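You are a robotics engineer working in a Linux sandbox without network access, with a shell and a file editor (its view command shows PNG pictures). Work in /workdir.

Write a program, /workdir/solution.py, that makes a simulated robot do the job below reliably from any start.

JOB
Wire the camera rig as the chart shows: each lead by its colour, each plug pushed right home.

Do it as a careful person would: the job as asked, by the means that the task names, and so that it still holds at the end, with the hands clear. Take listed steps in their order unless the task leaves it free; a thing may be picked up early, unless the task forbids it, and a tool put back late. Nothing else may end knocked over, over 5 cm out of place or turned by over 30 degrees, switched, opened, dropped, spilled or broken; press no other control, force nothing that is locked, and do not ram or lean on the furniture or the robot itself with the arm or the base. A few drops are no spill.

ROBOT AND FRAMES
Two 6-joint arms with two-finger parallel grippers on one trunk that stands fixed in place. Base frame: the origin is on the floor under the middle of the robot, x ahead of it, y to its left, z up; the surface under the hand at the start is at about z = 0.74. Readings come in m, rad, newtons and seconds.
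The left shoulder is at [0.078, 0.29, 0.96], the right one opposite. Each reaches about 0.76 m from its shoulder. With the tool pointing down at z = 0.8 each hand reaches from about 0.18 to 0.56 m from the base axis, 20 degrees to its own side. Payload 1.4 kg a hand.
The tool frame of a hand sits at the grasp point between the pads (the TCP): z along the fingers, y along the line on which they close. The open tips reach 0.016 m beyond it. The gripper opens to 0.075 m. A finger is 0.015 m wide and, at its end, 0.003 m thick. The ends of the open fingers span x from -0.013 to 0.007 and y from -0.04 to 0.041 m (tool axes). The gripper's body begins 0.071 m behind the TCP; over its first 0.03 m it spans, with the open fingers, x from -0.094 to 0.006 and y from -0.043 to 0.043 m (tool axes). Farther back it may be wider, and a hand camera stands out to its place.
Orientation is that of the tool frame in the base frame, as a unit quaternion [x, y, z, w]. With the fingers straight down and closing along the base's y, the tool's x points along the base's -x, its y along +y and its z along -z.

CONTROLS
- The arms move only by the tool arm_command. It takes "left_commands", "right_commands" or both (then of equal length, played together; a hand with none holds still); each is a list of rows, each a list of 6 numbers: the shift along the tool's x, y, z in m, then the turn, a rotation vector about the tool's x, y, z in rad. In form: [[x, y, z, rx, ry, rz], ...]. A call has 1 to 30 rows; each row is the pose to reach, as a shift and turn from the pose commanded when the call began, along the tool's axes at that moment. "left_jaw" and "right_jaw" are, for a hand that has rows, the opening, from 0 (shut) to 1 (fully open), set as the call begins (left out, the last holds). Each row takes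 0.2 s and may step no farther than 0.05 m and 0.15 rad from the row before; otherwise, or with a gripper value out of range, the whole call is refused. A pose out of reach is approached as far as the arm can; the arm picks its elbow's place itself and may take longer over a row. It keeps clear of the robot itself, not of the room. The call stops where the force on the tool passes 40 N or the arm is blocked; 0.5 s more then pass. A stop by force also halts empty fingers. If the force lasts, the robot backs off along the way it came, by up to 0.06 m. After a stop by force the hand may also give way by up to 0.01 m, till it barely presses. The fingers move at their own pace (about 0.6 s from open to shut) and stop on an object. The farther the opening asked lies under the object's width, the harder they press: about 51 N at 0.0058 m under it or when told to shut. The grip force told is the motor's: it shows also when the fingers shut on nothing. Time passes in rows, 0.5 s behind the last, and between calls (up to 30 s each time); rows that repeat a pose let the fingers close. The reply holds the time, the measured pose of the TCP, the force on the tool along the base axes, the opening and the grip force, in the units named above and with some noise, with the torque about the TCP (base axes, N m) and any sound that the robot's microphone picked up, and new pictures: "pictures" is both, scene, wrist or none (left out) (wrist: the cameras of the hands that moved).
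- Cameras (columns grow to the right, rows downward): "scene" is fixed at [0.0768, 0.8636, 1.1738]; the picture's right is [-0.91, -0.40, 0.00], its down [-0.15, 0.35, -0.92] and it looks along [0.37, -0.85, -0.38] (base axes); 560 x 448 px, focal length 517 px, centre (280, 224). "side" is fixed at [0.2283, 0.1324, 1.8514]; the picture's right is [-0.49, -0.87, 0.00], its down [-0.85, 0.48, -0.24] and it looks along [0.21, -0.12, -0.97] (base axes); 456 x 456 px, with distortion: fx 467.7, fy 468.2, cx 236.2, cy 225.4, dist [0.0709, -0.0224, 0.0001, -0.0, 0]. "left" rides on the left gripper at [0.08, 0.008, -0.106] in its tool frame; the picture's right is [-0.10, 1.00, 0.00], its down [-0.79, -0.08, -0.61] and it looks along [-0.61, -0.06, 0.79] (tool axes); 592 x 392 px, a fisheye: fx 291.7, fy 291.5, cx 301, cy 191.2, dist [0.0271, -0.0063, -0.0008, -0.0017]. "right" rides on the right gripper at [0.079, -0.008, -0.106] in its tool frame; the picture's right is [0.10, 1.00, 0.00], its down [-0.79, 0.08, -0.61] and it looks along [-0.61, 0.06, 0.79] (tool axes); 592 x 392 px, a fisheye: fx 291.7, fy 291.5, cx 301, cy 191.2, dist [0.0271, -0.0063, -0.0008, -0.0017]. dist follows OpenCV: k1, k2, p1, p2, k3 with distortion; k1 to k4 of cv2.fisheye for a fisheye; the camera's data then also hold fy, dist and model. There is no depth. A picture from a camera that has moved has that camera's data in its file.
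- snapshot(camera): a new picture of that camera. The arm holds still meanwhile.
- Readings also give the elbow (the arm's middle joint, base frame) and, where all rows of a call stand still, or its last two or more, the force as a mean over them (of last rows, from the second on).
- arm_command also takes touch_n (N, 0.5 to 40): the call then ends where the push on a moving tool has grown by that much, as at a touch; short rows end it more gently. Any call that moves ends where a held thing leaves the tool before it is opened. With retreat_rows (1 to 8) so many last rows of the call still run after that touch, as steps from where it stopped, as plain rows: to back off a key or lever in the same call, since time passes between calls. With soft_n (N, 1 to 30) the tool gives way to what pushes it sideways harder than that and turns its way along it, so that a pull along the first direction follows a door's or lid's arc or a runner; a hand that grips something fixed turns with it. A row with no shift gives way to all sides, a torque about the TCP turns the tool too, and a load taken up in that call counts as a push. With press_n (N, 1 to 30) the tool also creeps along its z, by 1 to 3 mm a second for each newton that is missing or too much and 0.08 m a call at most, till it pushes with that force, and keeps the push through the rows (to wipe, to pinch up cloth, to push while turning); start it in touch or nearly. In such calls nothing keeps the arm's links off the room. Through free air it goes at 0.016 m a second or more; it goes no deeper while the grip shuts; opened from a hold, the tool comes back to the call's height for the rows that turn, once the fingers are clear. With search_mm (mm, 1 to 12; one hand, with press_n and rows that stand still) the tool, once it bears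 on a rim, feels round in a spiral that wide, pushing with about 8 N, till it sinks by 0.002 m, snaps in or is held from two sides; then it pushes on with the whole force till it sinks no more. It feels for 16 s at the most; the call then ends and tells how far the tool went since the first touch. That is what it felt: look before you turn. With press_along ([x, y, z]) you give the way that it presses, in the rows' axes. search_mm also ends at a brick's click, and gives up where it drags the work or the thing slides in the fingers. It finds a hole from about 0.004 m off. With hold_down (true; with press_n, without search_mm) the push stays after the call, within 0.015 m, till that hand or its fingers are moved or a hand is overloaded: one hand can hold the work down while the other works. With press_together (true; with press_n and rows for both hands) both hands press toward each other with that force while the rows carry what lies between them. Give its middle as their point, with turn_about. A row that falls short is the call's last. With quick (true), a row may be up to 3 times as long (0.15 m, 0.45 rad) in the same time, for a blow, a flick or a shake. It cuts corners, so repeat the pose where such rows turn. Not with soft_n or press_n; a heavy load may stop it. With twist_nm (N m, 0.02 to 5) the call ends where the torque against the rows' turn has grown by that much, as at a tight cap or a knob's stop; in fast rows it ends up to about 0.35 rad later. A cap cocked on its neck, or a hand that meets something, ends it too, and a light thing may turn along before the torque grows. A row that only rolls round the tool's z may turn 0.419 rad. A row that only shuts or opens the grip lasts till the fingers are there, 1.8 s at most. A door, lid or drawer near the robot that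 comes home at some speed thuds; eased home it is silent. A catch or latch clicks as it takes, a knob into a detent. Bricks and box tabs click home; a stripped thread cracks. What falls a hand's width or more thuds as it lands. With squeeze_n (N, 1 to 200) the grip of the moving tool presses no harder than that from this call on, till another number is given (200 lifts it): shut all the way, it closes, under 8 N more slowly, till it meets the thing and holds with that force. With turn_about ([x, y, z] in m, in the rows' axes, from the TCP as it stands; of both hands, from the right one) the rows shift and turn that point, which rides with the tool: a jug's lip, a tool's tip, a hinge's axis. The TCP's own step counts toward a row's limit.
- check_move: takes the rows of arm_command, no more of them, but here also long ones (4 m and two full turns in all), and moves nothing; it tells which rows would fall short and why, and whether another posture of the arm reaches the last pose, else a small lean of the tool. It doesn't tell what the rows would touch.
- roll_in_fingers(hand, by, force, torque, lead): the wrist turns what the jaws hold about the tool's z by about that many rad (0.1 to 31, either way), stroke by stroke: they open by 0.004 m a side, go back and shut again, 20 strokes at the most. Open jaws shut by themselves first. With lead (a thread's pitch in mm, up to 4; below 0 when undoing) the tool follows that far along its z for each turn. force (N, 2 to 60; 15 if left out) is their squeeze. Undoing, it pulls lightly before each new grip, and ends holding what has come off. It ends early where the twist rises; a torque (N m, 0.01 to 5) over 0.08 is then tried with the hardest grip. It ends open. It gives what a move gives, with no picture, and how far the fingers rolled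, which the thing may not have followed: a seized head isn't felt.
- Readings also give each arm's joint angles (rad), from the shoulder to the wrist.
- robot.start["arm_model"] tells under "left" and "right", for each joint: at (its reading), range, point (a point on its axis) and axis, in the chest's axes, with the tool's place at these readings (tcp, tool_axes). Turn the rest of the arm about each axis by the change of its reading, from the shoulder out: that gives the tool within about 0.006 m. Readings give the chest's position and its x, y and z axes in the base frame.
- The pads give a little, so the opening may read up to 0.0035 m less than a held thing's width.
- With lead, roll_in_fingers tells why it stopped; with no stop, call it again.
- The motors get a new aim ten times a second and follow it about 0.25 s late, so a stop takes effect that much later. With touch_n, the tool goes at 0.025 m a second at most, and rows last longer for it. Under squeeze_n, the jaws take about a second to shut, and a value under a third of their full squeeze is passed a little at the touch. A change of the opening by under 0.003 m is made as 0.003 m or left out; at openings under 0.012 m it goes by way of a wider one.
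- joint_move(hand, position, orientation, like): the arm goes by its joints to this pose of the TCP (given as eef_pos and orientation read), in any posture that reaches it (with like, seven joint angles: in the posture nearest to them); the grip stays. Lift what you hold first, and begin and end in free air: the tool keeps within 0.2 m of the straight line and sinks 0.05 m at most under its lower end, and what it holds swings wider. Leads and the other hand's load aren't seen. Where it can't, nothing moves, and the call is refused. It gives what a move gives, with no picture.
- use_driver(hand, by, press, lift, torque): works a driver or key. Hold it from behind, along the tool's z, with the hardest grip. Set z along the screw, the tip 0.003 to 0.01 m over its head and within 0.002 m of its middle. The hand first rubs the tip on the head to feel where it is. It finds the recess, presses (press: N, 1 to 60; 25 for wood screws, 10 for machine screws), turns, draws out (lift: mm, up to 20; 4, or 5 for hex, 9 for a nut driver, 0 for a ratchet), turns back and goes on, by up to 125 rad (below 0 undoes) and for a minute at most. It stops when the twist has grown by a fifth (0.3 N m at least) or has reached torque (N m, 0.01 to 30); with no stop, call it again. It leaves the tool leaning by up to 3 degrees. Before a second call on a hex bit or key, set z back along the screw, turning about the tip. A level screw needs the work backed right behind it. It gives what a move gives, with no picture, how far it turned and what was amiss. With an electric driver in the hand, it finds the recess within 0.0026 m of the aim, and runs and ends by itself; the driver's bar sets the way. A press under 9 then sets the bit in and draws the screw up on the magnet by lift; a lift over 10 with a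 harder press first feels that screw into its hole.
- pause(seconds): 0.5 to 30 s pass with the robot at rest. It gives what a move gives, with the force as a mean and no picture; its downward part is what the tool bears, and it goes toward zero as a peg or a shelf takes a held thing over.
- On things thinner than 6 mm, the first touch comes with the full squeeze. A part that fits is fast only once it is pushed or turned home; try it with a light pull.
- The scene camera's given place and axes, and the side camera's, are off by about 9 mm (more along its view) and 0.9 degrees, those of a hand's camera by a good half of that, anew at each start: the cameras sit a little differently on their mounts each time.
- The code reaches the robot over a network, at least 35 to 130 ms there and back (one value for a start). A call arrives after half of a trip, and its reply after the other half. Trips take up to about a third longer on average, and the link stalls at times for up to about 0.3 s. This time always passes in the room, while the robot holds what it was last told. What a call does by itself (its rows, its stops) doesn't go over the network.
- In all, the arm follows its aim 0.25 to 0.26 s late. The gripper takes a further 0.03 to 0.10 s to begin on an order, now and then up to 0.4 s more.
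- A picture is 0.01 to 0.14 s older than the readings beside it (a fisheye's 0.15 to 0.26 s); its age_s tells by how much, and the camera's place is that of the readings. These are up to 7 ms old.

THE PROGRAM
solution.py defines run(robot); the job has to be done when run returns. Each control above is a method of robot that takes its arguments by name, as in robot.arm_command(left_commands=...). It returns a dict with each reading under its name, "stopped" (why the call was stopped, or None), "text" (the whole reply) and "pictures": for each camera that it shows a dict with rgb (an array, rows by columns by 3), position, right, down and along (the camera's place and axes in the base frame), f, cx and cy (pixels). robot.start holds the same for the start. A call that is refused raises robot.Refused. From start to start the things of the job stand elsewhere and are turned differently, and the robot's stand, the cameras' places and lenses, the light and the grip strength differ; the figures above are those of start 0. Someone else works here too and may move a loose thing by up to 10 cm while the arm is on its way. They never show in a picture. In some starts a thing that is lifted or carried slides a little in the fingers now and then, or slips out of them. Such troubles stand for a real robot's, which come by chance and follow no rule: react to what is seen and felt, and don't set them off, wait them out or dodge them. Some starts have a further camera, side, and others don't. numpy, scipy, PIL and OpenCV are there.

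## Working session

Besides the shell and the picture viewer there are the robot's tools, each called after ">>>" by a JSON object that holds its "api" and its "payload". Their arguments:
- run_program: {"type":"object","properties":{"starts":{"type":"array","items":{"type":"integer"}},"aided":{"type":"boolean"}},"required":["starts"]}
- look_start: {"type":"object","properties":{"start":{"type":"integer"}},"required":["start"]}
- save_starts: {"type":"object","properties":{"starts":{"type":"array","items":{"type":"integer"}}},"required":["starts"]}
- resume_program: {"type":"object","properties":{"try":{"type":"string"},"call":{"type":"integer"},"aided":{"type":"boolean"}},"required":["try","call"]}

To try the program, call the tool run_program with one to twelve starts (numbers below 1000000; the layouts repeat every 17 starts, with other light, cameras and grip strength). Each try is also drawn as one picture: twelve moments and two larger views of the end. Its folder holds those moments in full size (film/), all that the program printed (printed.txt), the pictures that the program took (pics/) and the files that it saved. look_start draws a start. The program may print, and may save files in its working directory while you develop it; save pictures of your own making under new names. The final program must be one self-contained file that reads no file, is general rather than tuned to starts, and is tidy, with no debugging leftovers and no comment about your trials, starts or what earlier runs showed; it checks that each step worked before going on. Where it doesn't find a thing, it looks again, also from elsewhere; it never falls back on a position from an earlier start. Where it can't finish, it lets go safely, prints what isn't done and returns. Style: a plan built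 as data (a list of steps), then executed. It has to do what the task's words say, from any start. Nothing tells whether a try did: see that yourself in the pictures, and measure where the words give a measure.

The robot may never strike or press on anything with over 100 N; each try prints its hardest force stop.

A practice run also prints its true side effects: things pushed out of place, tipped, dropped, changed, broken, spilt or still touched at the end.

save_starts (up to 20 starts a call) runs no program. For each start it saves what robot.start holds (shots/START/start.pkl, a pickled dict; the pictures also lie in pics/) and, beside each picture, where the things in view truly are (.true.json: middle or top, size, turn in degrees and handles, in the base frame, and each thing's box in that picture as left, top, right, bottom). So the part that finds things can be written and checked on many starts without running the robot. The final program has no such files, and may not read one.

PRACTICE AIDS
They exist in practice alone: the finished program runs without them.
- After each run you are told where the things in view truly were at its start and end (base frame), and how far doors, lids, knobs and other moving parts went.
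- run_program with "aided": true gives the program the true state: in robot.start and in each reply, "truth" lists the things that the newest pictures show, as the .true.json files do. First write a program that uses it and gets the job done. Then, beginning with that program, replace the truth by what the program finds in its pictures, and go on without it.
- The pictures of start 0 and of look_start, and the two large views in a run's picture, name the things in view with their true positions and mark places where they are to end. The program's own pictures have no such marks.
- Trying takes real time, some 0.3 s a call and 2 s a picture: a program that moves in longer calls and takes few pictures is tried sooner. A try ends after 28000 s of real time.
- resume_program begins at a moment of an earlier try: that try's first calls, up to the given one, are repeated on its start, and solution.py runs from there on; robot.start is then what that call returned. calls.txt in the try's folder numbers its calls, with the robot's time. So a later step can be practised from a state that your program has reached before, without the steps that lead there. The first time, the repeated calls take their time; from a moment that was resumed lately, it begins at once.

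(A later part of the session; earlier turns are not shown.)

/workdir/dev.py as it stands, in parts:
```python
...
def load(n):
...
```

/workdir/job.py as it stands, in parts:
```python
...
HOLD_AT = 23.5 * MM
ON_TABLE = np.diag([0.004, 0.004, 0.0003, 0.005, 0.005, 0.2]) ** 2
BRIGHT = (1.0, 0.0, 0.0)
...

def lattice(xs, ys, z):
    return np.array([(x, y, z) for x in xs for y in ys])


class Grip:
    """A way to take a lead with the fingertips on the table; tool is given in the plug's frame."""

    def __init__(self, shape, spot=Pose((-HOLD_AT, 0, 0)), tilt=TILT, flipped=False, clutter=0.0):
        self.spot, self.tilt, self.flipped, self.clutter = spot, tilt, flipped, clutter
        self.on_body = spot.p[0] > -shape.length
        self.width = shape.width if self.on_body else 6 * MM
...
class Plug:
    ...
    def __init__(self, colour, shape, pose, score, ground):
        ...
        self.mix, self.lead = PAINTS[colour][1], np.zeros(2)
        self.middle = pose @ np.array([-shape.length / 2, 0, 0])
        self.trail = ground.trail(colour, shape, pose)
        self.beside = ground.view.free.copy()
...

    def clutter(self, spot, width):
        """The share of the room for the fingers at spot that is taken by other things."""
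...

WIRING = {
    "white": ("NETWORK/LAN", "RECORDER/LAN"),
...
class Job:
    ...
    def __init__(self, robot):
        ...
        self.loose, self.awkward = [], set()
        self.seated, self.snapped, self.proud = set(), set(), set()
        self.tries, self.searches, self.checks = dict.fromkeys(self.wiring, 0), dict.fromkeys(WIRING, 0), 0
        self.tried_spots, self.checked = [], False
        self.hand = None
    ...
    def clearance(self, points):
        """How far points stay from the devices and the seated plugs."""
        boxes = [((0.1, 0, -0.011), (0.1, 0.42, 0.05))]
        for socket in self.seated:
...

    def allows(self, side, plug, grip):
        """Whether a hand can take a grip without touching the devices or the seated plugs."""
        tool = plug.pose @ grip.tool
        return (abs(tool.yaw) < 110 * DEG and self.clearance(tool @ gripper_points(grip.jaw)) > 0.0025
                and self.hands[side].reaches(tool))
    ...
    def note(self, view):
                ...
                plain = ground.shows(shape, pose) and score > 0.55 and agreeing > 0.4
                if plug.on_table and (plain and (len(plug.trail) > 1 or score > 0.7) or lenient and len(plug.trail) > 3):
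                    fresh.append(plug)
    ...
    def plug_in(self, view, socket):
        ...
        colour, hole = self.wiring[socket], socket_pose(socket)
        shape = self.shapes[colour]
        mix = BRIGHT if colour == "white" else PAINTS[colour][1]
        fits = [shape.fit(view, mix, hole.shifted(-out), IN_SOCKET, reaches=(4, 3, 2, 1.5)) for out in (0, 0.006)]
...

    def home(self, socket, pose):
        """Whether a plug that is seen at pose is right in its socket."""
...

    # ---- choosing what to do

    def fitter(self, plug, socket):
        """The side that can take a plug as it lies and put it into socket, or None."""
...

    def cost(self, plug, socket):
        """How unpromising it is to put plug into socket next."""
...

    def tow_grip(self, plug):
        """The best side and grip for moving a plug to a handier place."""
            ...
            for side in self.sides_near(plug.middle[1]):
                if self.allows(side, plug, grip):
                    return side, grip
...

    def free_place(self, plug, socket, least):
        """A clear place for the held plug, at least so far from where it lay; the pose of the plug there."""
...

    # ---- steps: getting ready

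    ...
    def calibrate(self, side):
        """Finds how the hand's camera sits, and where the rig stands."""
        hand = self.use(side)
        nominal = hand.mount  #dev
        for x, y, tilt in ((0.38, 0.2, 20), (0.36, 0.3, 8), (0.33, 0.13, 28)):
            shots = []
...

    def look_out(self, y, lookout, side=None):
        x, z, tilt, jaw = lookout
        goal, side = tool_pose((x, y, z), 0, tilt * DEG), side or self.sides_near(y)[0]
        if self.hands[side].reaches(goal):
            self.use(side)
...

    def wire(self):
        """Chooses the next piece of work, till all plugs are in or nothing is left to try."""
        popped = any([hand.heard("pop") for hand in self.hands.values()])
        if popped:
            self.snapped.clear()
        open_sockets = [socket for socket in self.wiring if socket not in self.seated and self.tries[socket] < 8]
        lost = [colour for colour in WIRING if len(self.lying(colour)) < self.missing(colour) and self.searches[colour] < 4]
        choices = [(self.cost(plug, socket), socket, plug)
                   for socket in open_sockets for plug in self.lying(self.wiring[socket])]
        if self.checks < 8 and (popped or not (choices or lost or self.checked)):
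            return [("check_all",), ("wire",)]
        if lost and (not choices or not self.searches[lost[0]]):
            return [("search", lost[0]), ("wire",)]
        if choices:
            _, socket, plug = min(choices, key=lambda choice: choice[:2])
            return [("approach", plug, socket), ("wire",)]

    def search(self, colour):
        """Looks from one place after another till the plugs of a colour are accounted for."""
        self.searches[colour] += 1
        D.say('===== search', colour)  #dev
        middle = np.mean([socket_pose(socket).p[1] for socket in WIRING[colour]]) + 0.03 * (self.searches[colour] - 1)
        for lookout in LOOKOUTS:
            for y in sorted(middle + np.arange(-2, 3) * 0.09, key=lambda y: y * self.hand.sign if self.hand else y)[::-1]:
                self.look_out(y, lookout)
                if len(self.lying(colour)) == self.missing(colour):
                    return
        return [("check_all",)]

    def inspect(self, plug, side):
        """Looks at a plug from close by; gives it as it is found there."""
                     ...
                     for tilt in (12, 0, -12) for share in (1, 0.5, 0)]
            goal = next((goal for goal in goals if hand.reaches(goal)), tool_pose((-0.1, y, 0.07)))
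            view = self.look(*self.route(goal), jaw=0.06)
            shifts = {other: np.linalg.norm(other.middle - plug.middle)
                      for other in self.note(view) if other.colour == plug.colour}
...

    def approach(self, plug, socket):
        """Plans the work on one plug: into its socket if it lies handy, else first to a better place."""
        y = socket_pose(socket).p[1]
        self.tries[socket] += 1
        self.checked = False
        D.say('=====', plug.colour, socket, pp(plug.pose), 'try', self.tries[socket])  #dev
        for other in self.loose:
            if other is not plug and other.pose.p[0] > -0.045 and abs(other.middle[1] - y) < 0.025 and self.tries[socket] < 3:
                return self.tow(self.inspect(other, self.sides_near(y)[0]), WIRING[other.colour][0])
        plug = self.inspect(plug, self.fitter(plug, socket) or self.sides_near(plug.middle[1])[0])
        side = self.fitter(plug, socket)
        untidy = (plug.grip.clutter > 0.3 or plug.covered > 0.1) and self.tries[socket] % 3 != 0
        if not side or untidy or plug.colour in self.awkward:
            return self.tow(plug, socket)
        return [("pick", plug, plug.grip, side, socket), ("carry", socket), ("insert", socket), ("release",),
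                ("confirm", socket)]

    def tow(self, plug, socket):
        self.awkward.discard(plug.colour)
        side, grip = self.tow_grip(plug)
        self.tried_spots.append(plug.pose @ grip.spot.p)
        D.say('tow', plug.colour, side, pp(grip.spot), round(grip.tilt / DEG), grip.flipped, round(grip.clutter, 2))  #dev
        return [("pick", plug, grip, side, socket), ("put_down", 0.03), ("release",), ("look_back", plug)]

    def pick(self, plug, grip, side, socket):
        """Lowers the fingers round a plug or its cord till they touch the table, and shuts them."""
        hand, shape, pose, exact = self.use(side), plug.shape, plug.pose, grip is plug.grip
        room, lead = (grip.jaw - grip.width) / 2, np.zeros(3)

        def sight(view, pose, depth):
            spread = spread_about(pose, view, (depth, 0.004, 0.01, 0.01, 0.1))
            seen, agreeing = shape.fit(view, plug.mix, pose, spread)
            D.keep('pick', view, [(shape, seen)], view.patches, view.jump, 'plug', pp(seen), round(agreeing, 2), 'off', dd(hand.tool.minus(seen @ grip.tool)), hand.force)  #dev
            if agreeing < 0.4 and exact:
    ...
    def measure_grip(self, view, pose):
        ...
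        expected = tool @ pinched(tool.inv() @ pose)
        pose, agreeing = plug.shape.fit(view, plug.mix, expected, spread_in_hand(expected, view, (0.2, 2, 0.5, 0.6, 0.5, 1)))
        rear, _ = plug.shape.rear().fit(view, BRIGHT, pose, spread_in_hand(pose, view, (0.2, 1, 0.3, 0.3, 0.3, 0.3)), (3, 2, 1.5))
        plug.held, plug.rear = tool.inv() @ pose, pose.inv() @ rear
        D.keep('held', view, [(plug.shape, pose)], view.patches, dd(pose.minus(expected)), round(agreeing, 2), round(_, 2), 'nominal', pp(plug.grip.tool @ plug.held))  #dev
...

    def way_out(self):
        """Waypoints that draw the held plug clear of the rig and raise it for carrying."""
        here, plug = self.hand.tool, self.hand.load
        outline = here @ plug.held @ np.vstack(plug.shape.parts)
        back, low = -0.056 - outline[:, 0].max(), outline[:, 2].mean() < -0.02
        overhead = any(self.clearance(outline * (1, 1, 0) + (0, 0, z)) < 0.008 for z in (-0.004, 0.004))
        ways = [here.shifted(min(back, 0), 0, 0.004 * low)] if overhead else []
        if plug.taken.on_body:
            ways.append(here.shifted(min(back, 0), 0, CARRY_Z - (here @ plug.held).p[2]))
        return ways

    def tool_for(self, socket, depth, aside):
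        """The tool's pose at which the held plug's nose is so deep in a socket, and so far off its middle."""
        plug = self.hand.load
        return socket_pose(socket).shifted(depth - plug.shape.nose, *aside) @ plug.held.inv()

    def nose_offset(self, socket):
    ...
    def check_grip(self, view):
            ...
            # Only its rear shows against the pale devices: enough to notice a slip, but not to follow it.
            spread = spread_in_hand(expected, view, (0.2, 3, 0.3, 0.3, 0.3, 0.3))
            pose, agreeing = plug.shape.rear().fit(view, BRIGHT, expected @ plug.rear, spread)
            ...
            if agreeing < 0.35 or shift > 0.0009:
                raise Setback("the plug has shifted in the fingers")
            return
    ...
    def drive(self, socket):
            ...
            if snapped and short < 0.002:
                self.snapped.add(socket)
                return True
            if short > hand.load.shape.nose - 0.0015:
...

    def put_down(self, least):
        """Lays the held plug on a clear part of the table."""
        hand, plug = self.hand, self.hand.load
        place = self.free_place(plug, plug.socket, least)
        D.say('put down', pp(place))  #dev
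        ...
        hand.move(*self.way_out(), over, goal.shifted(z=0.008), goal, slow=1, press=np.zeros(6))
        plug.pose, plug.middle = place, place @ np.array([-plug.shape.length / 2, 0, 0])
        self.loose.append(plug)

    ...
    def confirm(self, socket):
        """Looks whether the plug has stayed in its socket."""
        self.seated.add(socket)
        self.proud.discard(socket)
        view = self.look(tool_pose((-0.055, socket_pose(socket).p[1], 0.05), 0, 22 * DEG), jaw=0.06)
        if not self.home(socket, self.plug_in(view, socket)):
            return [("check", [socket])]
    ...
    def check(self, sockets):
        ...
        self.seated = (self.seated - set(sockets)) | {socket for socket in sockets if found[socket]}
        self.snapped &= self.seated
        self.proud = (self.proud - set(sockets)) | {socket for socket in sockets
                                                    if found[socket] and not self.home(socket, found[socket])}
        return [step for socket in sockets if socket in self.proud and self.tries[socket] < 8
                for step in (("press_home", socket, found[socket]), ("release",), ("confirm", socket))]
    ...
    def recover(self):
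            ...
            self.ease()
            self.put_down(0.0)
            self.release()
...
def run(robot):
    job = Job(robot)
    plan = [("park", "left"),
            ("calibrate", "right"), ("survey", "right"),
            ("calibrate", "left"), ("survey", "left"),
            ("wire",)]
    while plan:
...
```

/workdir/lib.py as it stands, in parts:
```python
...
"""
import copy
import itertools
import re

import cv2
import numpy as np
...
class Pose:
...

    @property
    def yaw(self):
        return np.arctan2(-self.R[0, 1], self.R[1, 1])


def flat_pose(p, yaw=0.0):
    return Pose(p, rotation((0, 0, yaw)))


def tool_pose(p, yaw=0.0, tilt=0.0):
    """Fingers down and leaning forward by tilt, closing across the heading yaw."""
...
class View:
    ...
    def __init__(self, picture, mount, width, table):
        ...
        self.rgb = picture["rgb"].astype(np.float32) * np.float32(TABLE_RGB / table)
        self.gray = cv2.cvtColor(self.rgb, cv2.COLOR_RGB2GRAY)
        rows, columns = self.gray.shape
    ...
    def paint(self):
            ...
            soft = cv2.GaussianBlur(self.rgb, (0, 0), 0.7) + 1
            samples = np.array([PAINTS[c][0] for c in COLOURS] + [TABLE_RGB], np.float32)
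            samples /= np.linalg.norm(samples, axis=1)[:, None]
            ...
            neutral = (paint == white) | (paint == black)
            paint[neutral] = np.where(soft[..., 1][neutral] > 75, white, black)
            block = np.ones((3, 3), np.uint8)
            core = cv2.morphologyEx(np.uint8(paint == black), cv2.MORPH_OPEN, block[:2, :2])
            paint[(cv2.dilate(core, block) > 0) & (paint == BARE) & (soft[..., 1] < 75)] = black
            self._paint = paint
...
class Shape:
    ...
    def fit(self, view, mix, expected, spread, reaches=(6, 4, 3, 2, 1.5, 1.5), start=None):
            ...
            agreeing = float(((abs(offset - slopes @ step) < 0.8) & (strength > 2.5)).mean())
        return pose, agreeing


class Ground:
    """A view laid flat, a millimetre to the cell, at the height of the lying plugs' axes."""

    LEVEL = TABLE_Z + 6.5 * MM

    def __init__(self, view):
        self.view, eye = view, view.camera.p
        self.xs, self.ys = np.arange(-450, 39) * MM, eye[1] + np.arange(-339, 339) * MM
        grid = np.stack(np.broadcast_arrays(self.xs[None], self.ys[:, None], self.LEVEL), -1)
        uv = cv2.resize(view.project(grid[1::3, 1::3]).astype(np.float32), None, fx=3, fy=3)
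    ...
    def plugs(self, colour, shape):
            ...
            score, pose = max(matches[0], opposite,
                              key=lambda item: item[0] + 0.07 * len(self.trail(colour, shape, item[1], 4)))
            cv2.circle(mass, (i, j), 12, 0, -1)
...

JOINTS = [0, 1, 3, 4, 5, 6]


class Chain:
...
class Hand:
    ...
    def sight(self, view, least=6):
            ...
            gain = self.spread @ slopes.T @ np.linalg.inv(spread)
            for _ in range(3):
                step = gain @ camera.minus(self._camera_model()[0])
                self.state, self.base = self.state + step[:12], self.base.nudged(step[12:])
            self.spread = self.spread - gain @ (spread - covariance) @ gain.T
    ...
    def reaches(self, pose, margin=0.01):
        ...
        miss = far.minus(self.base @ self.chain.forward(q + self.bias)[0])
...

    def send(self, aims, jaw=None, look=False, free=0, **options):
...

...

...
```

```bash
cd /workdir && cp job.py old/job22.py && python - <<'EOF'
def sub(s,a,b):
    assert s.count(a)==1,(s.count(a),a); return s.replace(a,b)
def between(s,a,b,new):
    i=s.index(a); j=s.index(b,i); return s[:i]+new+s[j:]
s=open('lib.py').read()
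s=sub(s,"        return abs(miss).max() < 1e-4 and abs(q[:, None] - self.chain.limits).min() > 0.06\n",
"        return abs(miss).max() < 1e-4 and abs(q[:, None] - self.chain.limits).min() > 0.06 and q[ELBOW] > 0.5\n")
s=sub(s,"JOINTS = [0, 1, 3, 4, 5, 6]\n","JOINTS = [0, 1, 3, 4, 5, 6]\nELBOW = 2\n")
s=sub(s,'''            self.aim, self.commanded, self.stopped = aims[part[-1][1]], part[-1][0], reply["stopped"]
''','''            self.aim, self.commanded, short = aims[part[-1][1]], part[-1][0], "out of reach" in reply["text"]
            self.stopped = reply["stopped"] or short
''')
s=sub(s,'''self.chain.forward(self.motors)[0], True
''','''self.chain.forward(self.motors)[0], True
            if short:
                self.resync()
''')
s=between(s,"        if self.adrift:\n            self.adrift = False","    def heard(",'''        if self.adrift:
            with contextlib.suppress(self.robot.Refused):
                self.read(self.robot.joint_move(
                    hand=self.side, position=self.commanded.p.tolist(), like=list(self.reply[self.side + "_joint angles"]),
                    orientation=Rotation.from_matrix(self.commanded.R).as_quat().tolist()))
                self.adrift = False

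''')
s=sub(s,"import copy\n","import contextlib\nimport copy\n")
open('lib.py','w').write(s)

s=open('job.py').read()
s=sub(s,'''def lattice(xs, ys, z):
    return np.array([(x, y, z) for x in xs for y in ys])
''','''def lattice(xs, ys, z):
    return np.array([(x, y, z) for x in xs for y in ys])


def intrusion(points, sockets):
    """How far points lie inside the strip of the table over which the cords of some sockets will hang."""
    ys = [socket_pose(socket).p[1] for socket in sockets]
    margin = np.interp(points[..., 0], (-0.13, -0.05), (0.016, 0.03))
    return margin + np.minimum(max(ys) - points[..., 1], points[..., 1] - min(ys))
''')
s=sub(s,'''        self.middle = pose @ np.array([-shape.length / 2, 0, 0])
        self.trail''','''        self.trail''')
s=sub(s,'''    def clutter(self, spot, width):''','''    @property
    def middle(self):
        return self.pose @ np.array([-self.shape.length / 2, 0, 0])

    @property
    def spine(self):
        """Points from the nose to the end of the boot."""
        return self.pose @ lattice((self.shape.nose, -self.shape.length / 2, -self.shape.length - self.shape.boot), (0,), 0)

    def clutter(self, spot, width):''')
s=between(s,"WIRING = {","CLEAR_Z",'''# The chart, from right to left; this is also the order of work, so that each cord comes to lie on the finished ones.
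WIRING = {
    "orange": ("LAMP/POWER", "SUPPLY/LAMP"),
    "black": ("SUPPLY/TRIGGER", "TRIGGER/POWER"),
    "purple": ("TRIGGER/SYNC B", "CAMERA B/SYNC"),
    "yellow": ("TRIGGER/SYNC A", "CAMERA A/SYNC"),
    "green": ("CAMERA B/DATA", "RECORDER/CAM B"),
    "red": ("CAMERA A/DATA", "RECORDER/CAM A"),
    "white": ("RECORDER/LAN", "NETWORK/LAN"),
}
''')
s=sub(s,'''        self.seated, self.snapped, self.proud = set(), set(), set()
        self.tries, self.searches, self.checks = dict.fromkeys(self.wiring, 0), dict.fromkeys(WIRING, 0), 0
''','''        self.seated, self.proud = set(), set()
        self.tries, self.clearings, self.searches, self.checks = Counter(), Counter(), Counter(), 0
''')
s=sub(s,"boxes = [((0.1, 0, -0.011), (0.1, 0.42, 0.05))]","boxes = [((0.1, 0, -0.011), (0.105, 0.42, 0.053))]")
s=sub(s,"                if plug.on_table and (plain","                if plug.on_table and abs(pose.p[1]) < 0.58 and (plain")
s=sub(s,"        shape = self.shapes[colour]\n        mix = BRIGHT","        shape = self.shapes[colour].behind(0)\n        mix = BRIGHT")
s=between(s,"    def home(self","    # ---- choosing",'''    @staticmethod
    def home(pose):
        """Whether a plug that is seen at pose sits deep and straight in its socket."""
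        return pose is not None and pose.p[0] > -0.0015 and abs(pose.yaw) < 2 * DEG

''')
s=s.replace("self.home(socket, ","self.home(")
s=between(s,"    def cost(self, plug, socket):","    def tow_grip",'''    def strip(self, socket, plug):
        """The sockets whose cords a loose plug has to keep clear of, once socket is filled."""
        return (socket,) if self.wiring[socket] == plug.colour else WIRING[self.wiring[socket]]

    def in_way(self, plug, socket):
        """The other loose plugs that would come to lie under a cord if plug were put into socket."""
        others = [other for other in self.loose if other is not plug and self.clearings[socket] < 4]
        return [other for other in others if intrusion(other.spine, self.strip(socket, other)).max() > 0]

    def cost(self, plug, socket):
        """How unpromising it is to put plug into socket next."""
        left = socket == WIRING[plug.colour][1]
        crossed = any((other.middle[1] > plug.middle[1]) == left for other in self.lying(plug.colour) if other is not plug)
        return (len(self.in_way(plug, socket)) + 2 * crossed + 0.5 * left + 0.3 * self.tries[socket]
                + 1.5 * plug.grip.clutter + 4 * plug.covered)

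''')
s=between(s,"    def free_place(self","    # ---- steps: getting ready",'''    def free_place(self, plug, least, planned):
        """A clear place for the held plug, at least so far from where it lay and away from filled and planned sockets."""
        ground, hand, y = plug.ground, self.hand, socket_pose(plug.socket).p[1]
        taken = np.where(ground.seen, ~np.isin(ground.paint, (BARE, COLOURS.index(plug.colour))), 0.2).astype(np.float32)
        for other in self.loose:
            end = other.trail[-1] if other.trail else other.pose @ Pose((-0.05, 0, 0))
            cord = [other.spine[-1]] + [pose.p for pose in other.trail] + [end @ np.array([-0.05, 0, 0])]
            for line, width in ((other.spine, 16), (cord, 8)):
                cv2.polylines(taken, [ground.cells(line).round().astype(np.int32)], False, 1.0, width)
        crowd = cv2.blur(taken, (61, 37))
        places = lattice(np.arange(-0.14, -0.064, 0.005), plug.middle[1] + np.arange(-0.2, 0.2, 0.004), 0)
        shifts = places[:, :2] - plug.pose.p[:2]
        costs = 6 * sample(crowd, ground.cells(places - [0.02, 0, 0]), cv2.INTER_NEAREST)
        costs += 6 * np.linalg.norm(shifts, axis=1) + 1.5 * abs(places[:, 1] - y)
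        costs += 2 * (np.linalg.norm(shifts, axis=1) < least)
        costs += 0 if plug.taken.on_body else 60 * (abs(shifts[:, 1]) + shifts[:, 0]).clip(0)
        for mate in self.lying(plug.colour):
            costs += 0.8 * ((places[:, 1] > mate.middle[1]) != (plug.middle[1] > mate.middle[1]))
        depths = [intrusion(places + [0.012, 0, 0], self.strip(socket, plug)) for socket in self.seated | planned]
        costs += np.interp(np.max(depths, 0), (-0.012, 0, 0.02), (0, 0.8, 2)) if depths else 0
        fitter = self.hands[self.sides_near(y)[0]]
        costs += 20 * (-fitter.sign * places[:, 1] - 0.05).clip(0)
        for place, kept in itertools.product(places[costs.argsort()[:300]], (0, 0.3, 0.6)):
            pose = plug.shape.lying(*place[:2], kept * plug.pose.yaw)
            tool = pose @ plug.taken.tool
            turn = abs(tool.yaw - (plug.pose @ plug.taken.tool).yaw)
            clear = self.clearance(tool @ gripper_points(plug.taken.jaw)) > 0.004
            if turn < 170 * DEG and clear and hand.reaches(tool) and self.fitter(plug, plug.socket, flat_pose(pose.p)):
                return pose
        return plug.pose

''')
s=sub(s,"        fitter = self.hands[self.sides_near(y)[0]]\n        costs += 20 * (-fitter.sign * places[:, 1] - 0.05).clip(0)\n","")
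s=sub(s,'''    def allows(self, side, plug, grip):
        """Whether a hand can take a grip without touching the devices or the seated plugs."""
        tool = plug.pose @ grip.tool
''','''    def allows(self, side, pose, grip):
        """Whether a hand can take a grip on a plug at pose without touching the devices or the seated plugs."""
        tool = pose @ grip.tool
''')
s=between(s,"    def fitter(self","    def strip(",'''    def fitter(self, plug, socket, pose=None):
        """The side that can take a plug as it lies, or from pose, and put it into socket; or None."""
        hole, pose = socket_pose(socket), pose or plug.pose
        for side in self.sides_near((2 * hole.p[1] + pose.p[1]) / 3):
            if self.allows(side, pose, plug.grip) and self.hands[side].reaches(hole @ plug.grip.tool, 0.025):
                return side

''')
s=sub(s,"if self.allows(side, plug, grip):","if self.allows(side, plug.pose, grip):")
s=between(s,"    def wire(self):","    def inspect(self",'''    def wire(self):
        """Chooses the next piece of work, till all plugs are in or nothing is left to try."""
        if any([hand.heard("pop") for hand in self.hands.values()]) and self.checks < 8:
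            return [("check_all",), ("wire",)]
        lost = [colour for colour in WIRING if len(self.lying(colour)) < self.missing(colour)]
        for colour in lost:
            if not self.searches[colour]:
                return [("search", colour), ("wire",)]
        for (most_tries, most_searches), (colour, sockets) in itertools.product(((7, 2), (12, 4)), WIRING.items()):
            choices = [(plug, socket) for socket in sockets for plug in self.lying(colour)
                       if socket not in self.seated and self.tries[socket] < most_tries]
            if choices:
                return [("approach", *min(choices, key=lambda choice: self.cost(*choice))), ("wire",)]
            if colour in lost and self.searches[colour] < most_searches:
                return [("search", colour), ("wire",)]
        if not self.checked and self.checks < 8:
            return [("check_all",), ("wire",)]

    def search(self, colour):
        """Looks from one place after another till the plugs of a colour are accounted for."""
        self.searches[colour] += 1
        D.say('===== search', colour)  #dev
        middle = np.mean([socket_pose(socket).p[1] for socket in WIRING[colour]]) + 0.03 * (self.searches[colour] - 1)
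        for lookout, step in itertools.product(LOOKOUTS, (0, 1, -1, 2, -2)):
            self.look_out(middle + 0.08 * step, lookout, self.sides_near(middle + 0.03 * step)[0])
            if len(self.lying(colour)) == self.missing(colour):
                return
        return [("check_all",)]

''')
s=sub(s,'''    def look_out(self, y, lookout, side=None):
        x, z, tilt, jaw = lookout
        goal, side = tool_pose((x, y, z), 0, tilt * DEG), side or self.sides_near(y)[0]
''','''    def look_out(self, y, lookout, side):
        x, z, tilt, jaw = lookout
        goal = tool_pose((x, y, z), 0, tilt * DEG)
''')
s=sub(s,"tool_pose((-0.1, y, 0.07)))","tool_pose((-0.12, np.clip(y, -0.45, 0.45), 0.08)))")
s=between(s,"    def approach(self","    def pick(self",'''    def approach(self, plug, socket):
        """Plans the work on one plug: room for its cord first, then into its socket, or else to a handier place."""
        self.checked = False
        D.say('=====', plug.colour, socket, pp(plug.pose), 'try', self.tries[socket] + 1)  #dev
        for other in self.in_way(plug, socket):
            self.clearings[socket] += 1
            other = self.inspect(other, self.sides_near(other.middle[1])[0])
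            empty = [end for end in WIRING[other.colour] if end not in self.seated and end != socket]
            return self.tow(other, empty[0], {socket}) if other in self.in_way(plug, socket) else []
        self.tries[socket] += 1
        plug = self.inspect(plug, self.fitter(plug, socket) or self.sides_near(plug.middle[1])[0])
        side = self.fitter(plug, socket)
        untidy = (plug.grip.clutter > 0.3 or plug.covered > 0.1) and self.tries[socket] % 3 != 0
        if not side or untidy or plug.colour in self.awkward:
            return self.tow(plug, socket, set())
        if self.in_way(plug, socket):
            return []
        return [("pick", plug, plug.grip, side, socket), ("carry", socket), ("insert", socket), ("release",),
                ("confirm", socket)]

    def tow(self, plug, socket, planned):
        """The steps that move a plug, which is meant for socket, to a clear place."""
        self.awkward.discard(plug.colour)
        side, grip = self.tow_grip(plug)
        self.tried_spots.append(plug.pose @ grip.spot.p)
        D.say('tow', plug.colour, side, pp(plug.pose), pp(grip.spot), round(grip.tilt / DEG), grip.flipped, round(grip.clutter, 2))  #dev
        return [("pick", plug, grip, side, socket), ("put_down", 0.015 if planned else 0.03, planned), ("release",),
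                ("look_back", plug)]

''')
s=sub(s,'''            seen, agreeing = shape.fit(view, plug.mix, pose, spread)
''','''            seen, agreeing = shape.seek(view, plug.mix, pose, spread)
''')
s=between(s,"        pose, agreeing = plug.shape.fit(view, plug.mix, expected, spread_in_hand(expected, view, (0.2, 2, 0.5","        plug.held, plug.rear",'''        pose, agreeing = plug.shape.seek(view, plug.mix, expected, spread_in_hand(expected, view, (0.2, 2, 0.5, 0.6, 0.5, 1)))
        rear, _ = plug.shape.behind(-plug.shape.length).fit(
            view, BRIGHT, pose, spread_in_hand(pose, view, (0.2, 1, 0.3, 0.3, 0.3, 0.3)), (3, 2, 1.5))
''')
s=between(s,"    def way_out(self):","    def tool_for",'''    def way_out(self):
        """Waypoints that draw the held plug out from under whatever hangs before it, and raise it for carrying."""
        hand, plug = self.hand, self.hand.load
        pose = hand.tool @ plug.held
        outline = pose @ np.vstack(plug.shape.parts)
        back = min(-0.056 - outline[:, 0].max(), 0)
        if pose.p[2] > -0.02:
            drawn = hand.tool.shifted(back)
        else:
            overhead = any(self.clearance(outline * (1, 1, 0) + (0, 0, z)) < 0.008 for z in (-0.004, 0.004))
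            draws = [(min(-by * pose.R[0, 0], back * overhead), -by * pose.R[1, 0], 0.004) for by in (0.03, 0.015, 0)]
            drawn = hand.tool.shifted(*next((draw for draw in draws if hand.reaches(hand.tool.shifted(*draw))), draws[-1]))
        raised = drawn.shifted(min(back - (drawn.p - hand.tool.p)[0], 0), 0, CARRY_Z - pose.p[2])
        return [drawn, raised] if plug.taken.on_body else [drawn]

''')
s=between(s,"            spread = spread_in_hand(expected, view, (0.2, 3, 0.3","                raise Setback(\"the plug has shifted",'''            rear, spread = plug.shape.behind(-plug.shape.length), spread_in_hand(expected, view, (0.2, 2, 0.3, 0.3, 0.3, 0.3))
            pose, agreeing = rear.fit(view, BRIGHT, expected @ plug.rear, spread)
            shift = np.linalg.norm(pose.p - (expected @ plug.rear).p)
            D.keep('grip', view, [(rear, pose)], view.patches, view.jump, 'rear', round(shift * 1e3, 1), round(agreeing, 2), hand.width, D.truth(hand, plug.colour))  #dev
            if agreeing < 0.3 or shift > 0.0014:
''')
s=sub(s,"                self.snapped.add(socket)\n","")
s=sub(s,"        self.snapped &= self.seated\n","")
s=sub(s,"    def put_down(self, least):","    def put_down(self, least, planned):")
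s=sub(s,"self.free_place(plug, plug.socket, least)","self.free_place(plug, least, planned)")
s=sub(s,"        plug.pose, plug.middle = place, place @ np.array([-plug.shape.length / 2, 0, 0])\n","        plug.pose, plug.trail = place, []\n")
s=sub(s,"self.put_down(0.0)","self.put_down(0.0, set())")
s=sub(s,'''        self.seated.add(socket)
        self.proud.discard(socket)
''','''        self.seated.add(socket)
        self.proud.discard(socket)
        self.searches[self.wiring[socket]] = 0
''')
s=sub(s,"if socket in self.proud and self.tries[socket] < 8","if socket in self.proud and self.tries[socket] < 12")
s=sub(s,'''    plan = [("park", "left"),
            ("calibrate", "right"), ("survey", "right"),
            ("calibrate", "left"), ("survey", "left"),
''','''    plan = [("park", "right"),
            ("calibrate", "left"), ("survey", "left"),
            ("calibrate", "right"), ("survey", "right"),
''')
open('job.py','w').write(s)
s=open('lib.py').read()
s=sub(s,"import re\n","import re\nfrom collections import Counter\n")
s=sub(s,'''        return pose, agreeing


class Ground:''','''        return pose, agreeing

    def seek(self, view, mix, expected, spread):
        """Like fit; where the outline agrees poorly, it also begins from before and behind the expected place."""
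        best = self.fit(view, mix, expected, spread)
        for shift in (-0.005, 0.005) if best[1] < 0.7 else ():
            pose, agreeing = self.fit(view, mix, expected, spread, start=expected @ Pose((shift, 0, 0)))
            best = (pose, agreeing) if agreeing > best[1] + 0.1 else best
        return best


class Ground:''')
open('lib.py','w').write(s)
EOF
grep -n "snapped\|\.rear(" job.py; python -c "
exec(open('/workdir/job.py').read())"
```

```text
611:        hand, snapped = self.hand, False
614:            snapped |= hand.heard("snap", "click")
615:            if snapped and short < 0.002:
619:        return short < (0.0035 if snapped else 0.0015)
```

```bash
cd /workdir && cat > t20.py <<'EOF'
from rp import *
import sys
new={}; exec(open('job.py').read(),new)
for run,i,col in (('22.11',76,'orange'),('22.14',74,'yellow'),('22.2',99,'orange')):
    g=replay(run,lambda k,t:k==i and t=='note',i+1); v=D.views[-1][2]
    G=new['Ground'](v); S=new['Shape']('dc' if col=='orange' else 'jack')
    for score,pose in G.plugs(col,S):
        p,a=S.fit(v,new['PAINTS'][col][1],pose,new['ON_TABLE'],reaches=(3,2,1.5))
        P=new['Plug'](col,S,new['flat_pose'](p.p,p.yaw),score,G)
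        print(run,round(score,2),round(a,2),pp(p),G.shows(S,p),P.on_table,len(P.trail))
    print(run,'cam',pp(v.camera))
    if run=='22.11':
        pal=np.array([new['PAINTS'][c][0] for c in new['COLOURS']]+[(0,0,120)],np.uint8)
        im=pal[G.paint]; im[~G.seen]//=3; cv2.imwrite('v/a.png',np.rot90(im,1)[:,::-1,::-1])
EOF
python t20.py
```

```text
22.11 cam [-291.9 -322.5  129.8  114.0   71.3   32.5]
22.14 cam [-185.1   30.8  161.1   99.2  107.6   47.8]
22.2 0.67 1.0 [-119.8 -268.3  -35.3    0.0   -0.0   53.7] False True 14
22.2 cam [-282.8 -364.5  126.7   82.9  114.1   50.9]
```

View /workdir/v/a.png

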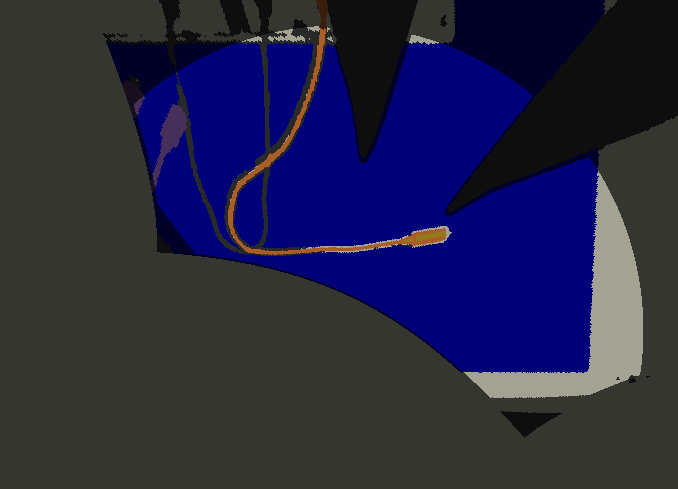

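```bash
cd /workdir && python - <<'EOF'
from dev import *
st,log=load('22.11'); p=unpack(log[75][2])['pictures']['right']['rgb']; im=np.rot90(p,2)
print(im[255:275:3,335:360:5].reshape(-1,15))
EOF
python sec.py 22.14 70-78 | cut -c1-150; python rp.py 22.14 "[74]" None 1.3; sed -n 72,76p runs/022_start14/calls.txt
```

```text
[[106 155 188 133 156 176 239 156  81 255 178  68 254 195  90]
 [122 140 159 237 159  92 253 173  63 254 191  89 255 193  92]
 [234 158  92 255 178  68 254 191  88 255 200 103 255 176  72]
 [255 175  66 255 195  90 255 200 103 255 177  76 252 157  67]
 [255 192  86 255 209 110 254 183  79 254 164  70 189 141 116]
 [255 207 110 255 186  81 255 167  69 215 150 109 109 143 170]
 [252 184  83 255 170  69 236 158  99 106 130 153 105 148 181]]
[73] seat TRIGGER/SYNC B 35 [0.2 -0.6 0.1 0.0 0.7 -1.4] 0.65 1.0 [0.6 0.2]
[73] note 35 [-0.2 0.7 1.3 0.1 -0.1 -0.0] ye(-17,52,12 s0.87 c0.00 v0.00 t14)
[73] ===== yellow TRIGGER/SYNC A [-16.6 51.6 -35.3 0.0 0.0 11.6] try 1
[74] note 0 [0.0 0.0 0.0 0.0 0.0 0.0] gr(-72,188,-0 s0.71 c0.23 v0.00 t12)
[74] SETBACK approach the plug is not where it was
[76] ===== search white
[78] note 29 [-0.3 -0.0 -1.9 0.6 -0.1 -0.2] wh(-19,416,32 s0.84 c0.00 v0.00 t14) wh(-46,458,32 s0.83 c0.00 v0.00 t14) re(-76,254,30 s0.85 c0.01 v0.00 
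[78] ===== orange SUPPLY/LAMP [-89.4 -317.0 -35.3 0.0 0.0 18.0] try 1
72 156.8 s arm_command
73 158.2 s arm_command
74 160.9 s arm_command
75 163.0 s arm_command
76 163.7 s arm_command
```

View /workdir/v/a.png

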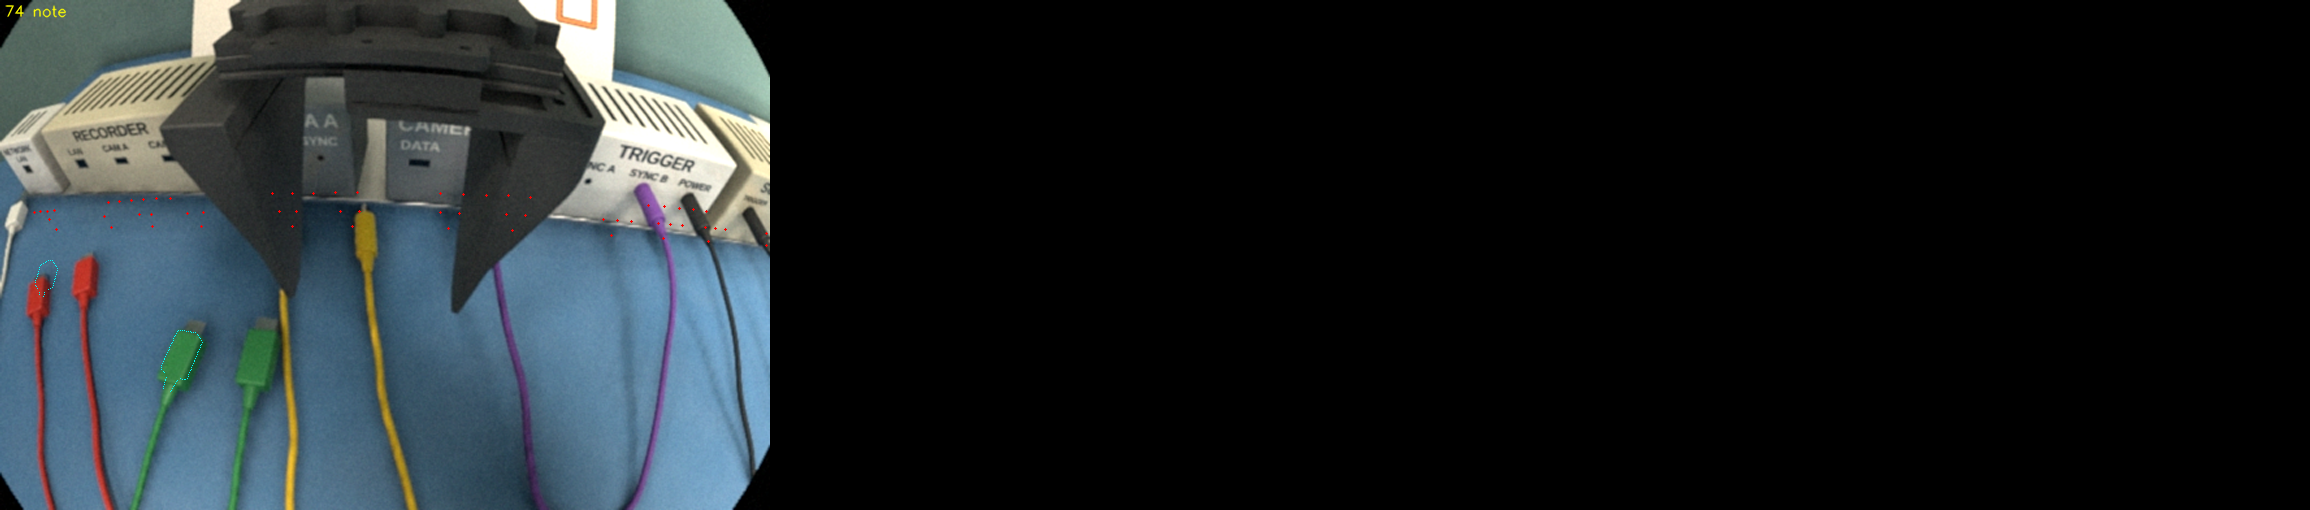

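```bash
cd /workdir && python - <<'EOF'
from dev import *
st,log=load('22.14')
np.set_printoptions(precision=3)
for i in (72,73,74,75):
    n,k,r=log[i]; side='right' if 'right_commands' in k else 'left'
    c=np.array(k[side+'_commands']); print(i+1,side,len(c),c[-1],k.get(side+'_jaw'),r['t'],r[side+'_eef_pos'],r[side+'_joint angles'],r[side+'_contact_force'],notes(r)[:3])
    if i==73: print(c); print({a:b for a,b in r['pictures'][side].items() if a!='rgb'})
EOF
```

```text
73 right 4 [ 0.013 -0.003 -0.008  0.001  0.139  0.003] 0.8 158.2 [0.4845, -0.1389, 0.8382] [0.363, 0.604, 0.0, 1.614, 0.539, 1.67, 0.375] [-1.5, -1.2, -0.1] ['stops so far: 1']
74 right 8 [ 0.051  0.195 -0.018 -0.067  0.316  0.009] 0.8 160.9 [0.4409, 0.0568, 0.851] [0.684, 1.194, 0.0, 0.478, 1.307, 1.527, 0.71] [-0.7, -0.1, 0.1] ['stops so far: 1']
[[ 0.011  0.036 -0.005 -0.001  0.070 -0.007]
 [ 0.019  0.068 -0.009  0.000  0.136 -0.005]
 [ 0.027  0.100 -0.013  0.002  0.203 -0.004]
 [ 0.035  0.131 -0.018  0.003  0.269 -0.002]
 [ 0.043  0.163 -0.022  0.005  0.335 -0.001]
 [ 0.051  0.195 -0.018 -0.067  0.316  0.009]
 [ 0.051  0.195 -0.018 -0.067  0.316  0.009]
 [ 0.051  0.195 -0.018 -0.067  0.316  0.009]]
{'position': array([0.352, 0.037, 0.948]), 'right': array([-0.082,  0.989,  0.127]), 'down': array([ 0.725, -0.028,  0.688]), 'along': array([ 0.684,  0.149, -0.714]), 'f': 291.7, 'cx': 301.0, 'cy': 191.2, 'fy': 291.5, 'dist': array([ 0.027, -0.006, -0.001, -0.002]), 'model': 'fisheye', 'age_s': 0.166}
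75 right 3 [-0.006  0.000 -0.007 -0.016 -0.027 -0.002] 0.9386666666666668 163.0 [0.437, 0.0523, 0.8372] [0.682, 1.197, 0.0, 0.527, 1.288, 1.527, 0.709] [-1.3, -1.2, -0.4] ['stops so far: 1']
76 right 1 [ 0.005 -0.007  0.012  0.021  0.023  0.004] None 163.7 [0.4374, 0.0514, 0.8351] [0.681, 1.201, 0.0, 0.527, 1.288, 1.527, 0.709] [1.0, 1.0, 1.1] ['stops so far: 1']
```

```bash
cd /workdir && cat > ed.py <<'EOF'
def sub(s,a,b):
    assert s.count(a)==1,(s.count(a),a); return s.replace(a,b)
def between(s,a,b,new):
    assert s.count(a)==1,(s.count(a),a)
    i=s.index(a); j=s.index(b,i); return s[:i]+new+s[j:]
EOF
python - <<'EOF'
from ed import *
s=open('lib.py').read()
s=sub(s,'''        self.gray = cv2.cvtColor''','''        self.glaring = (picture["rgb"][..., 0] > 248) & (picture["rgb"][..., 1] < 215)
        self.gray = cv2.cvtColor''')
s=sub(s,'''            samples = np.array([PAINTS[c][0]''','''            red, green, blue = soft.transpose(2, 0, 1)
            clipped_orange = self.glaring & (abs(blue / green - 0.49) < 0.16)
            soft[clipped_orange, 0] = np.maximum(red, 1.7 * green)[clipped_orange]
            samples = np.array([PAINTS[c][0]''')
s=sub(s,"np.where(soft[..., 1][neutral] > 75, white, black)","np.where(green[neutral] > 75, white, black)")
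s=sub(s,"(paint == BARE) & (soft[..., 1] < 75)]","(paint == BARE) & (green < 75)]")
open('lib.py','w').write(s)
s=open('job.py').read()
s=between(s,"        hand = self.use(side)\n        for _ in range(3):\n            x, y = np.clip(plug.middle","            shifts = {other",'''        for _ in range(3):
            view = self.look(*self.route(self.outlook(plug, side)), jaw=0.06)
''')
s=sub(s,'''    def inspect(self, plug, side):''','''    def outlook(self, plug, side):
        """Makes ready the hand, if possible of that side, that can look at a plug from close by; gives its pose."""
        x, y = np.clip(plug.middle[0] - 0.015, -0.2, -0.065), np.clip(plug.middle[1], -0.5, 0.5)
        for ahead, side, tilt, share in itertools.product((0, 0.04), (side, *self.hands), (12, 25, 0, -12), (1, 0.5, 0)):
            goal = tool_pose((min(x + ahead, -0.065), y, CLEAR_Z), share * np.clip(plug.pose.yaw, -0.9, 0.9), tilt * DEG)
            if self.hands[side].reaches(goal):
                self.use(side)
                return goal
        self.loose.remove(plug)
        raise Setback("the plug is out of reach")

    def inspect(self, plug, side):''')
open('job.py','w').write(s)
EOF
sed -i "s/v.gray=cv2/v.glaring=np.zeros(v.rgb.shape[:2],bool); v.gray=cv2/" t15.py
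cat > summ.py <<'EOF'
"""python summ.py RUN: one line a start"""
import sys,re,glob,collections
for d in sorted(glob.glob(f'runs/{int(sys.argv[1]):03d}_*'),key=lambda d:int(d.split('start')[1])):
    L=open(d+'/out.txt').read().split('\n'); o=[]
    for l in L:
        m=re.match(r'\[(\d+)\] (===== search \w+|===== press home \S+|===== \w+|tow \w+|SETBACK .*)',l)
        if m:
            t=m[2]
            o.append(f'{m[1]}:'+t[6:8] if re.fullmatch(r'===== \w+',t) else '>'+t[4:6] if t[:3]=='tow' else '?'+t[13:15] if 'search' in t else f'PRESS({t[17:]})' if 'press' in t[:12] else '!'+t.split()[1]+'('+' '.join(t.split()[-2:])+')')
        if 'pop' in l and '!!' in l: o.append('POP')
    print(d.split('start')[1],' '.join(o))
EOF
python build.py dev
```

```text
(no output)
```

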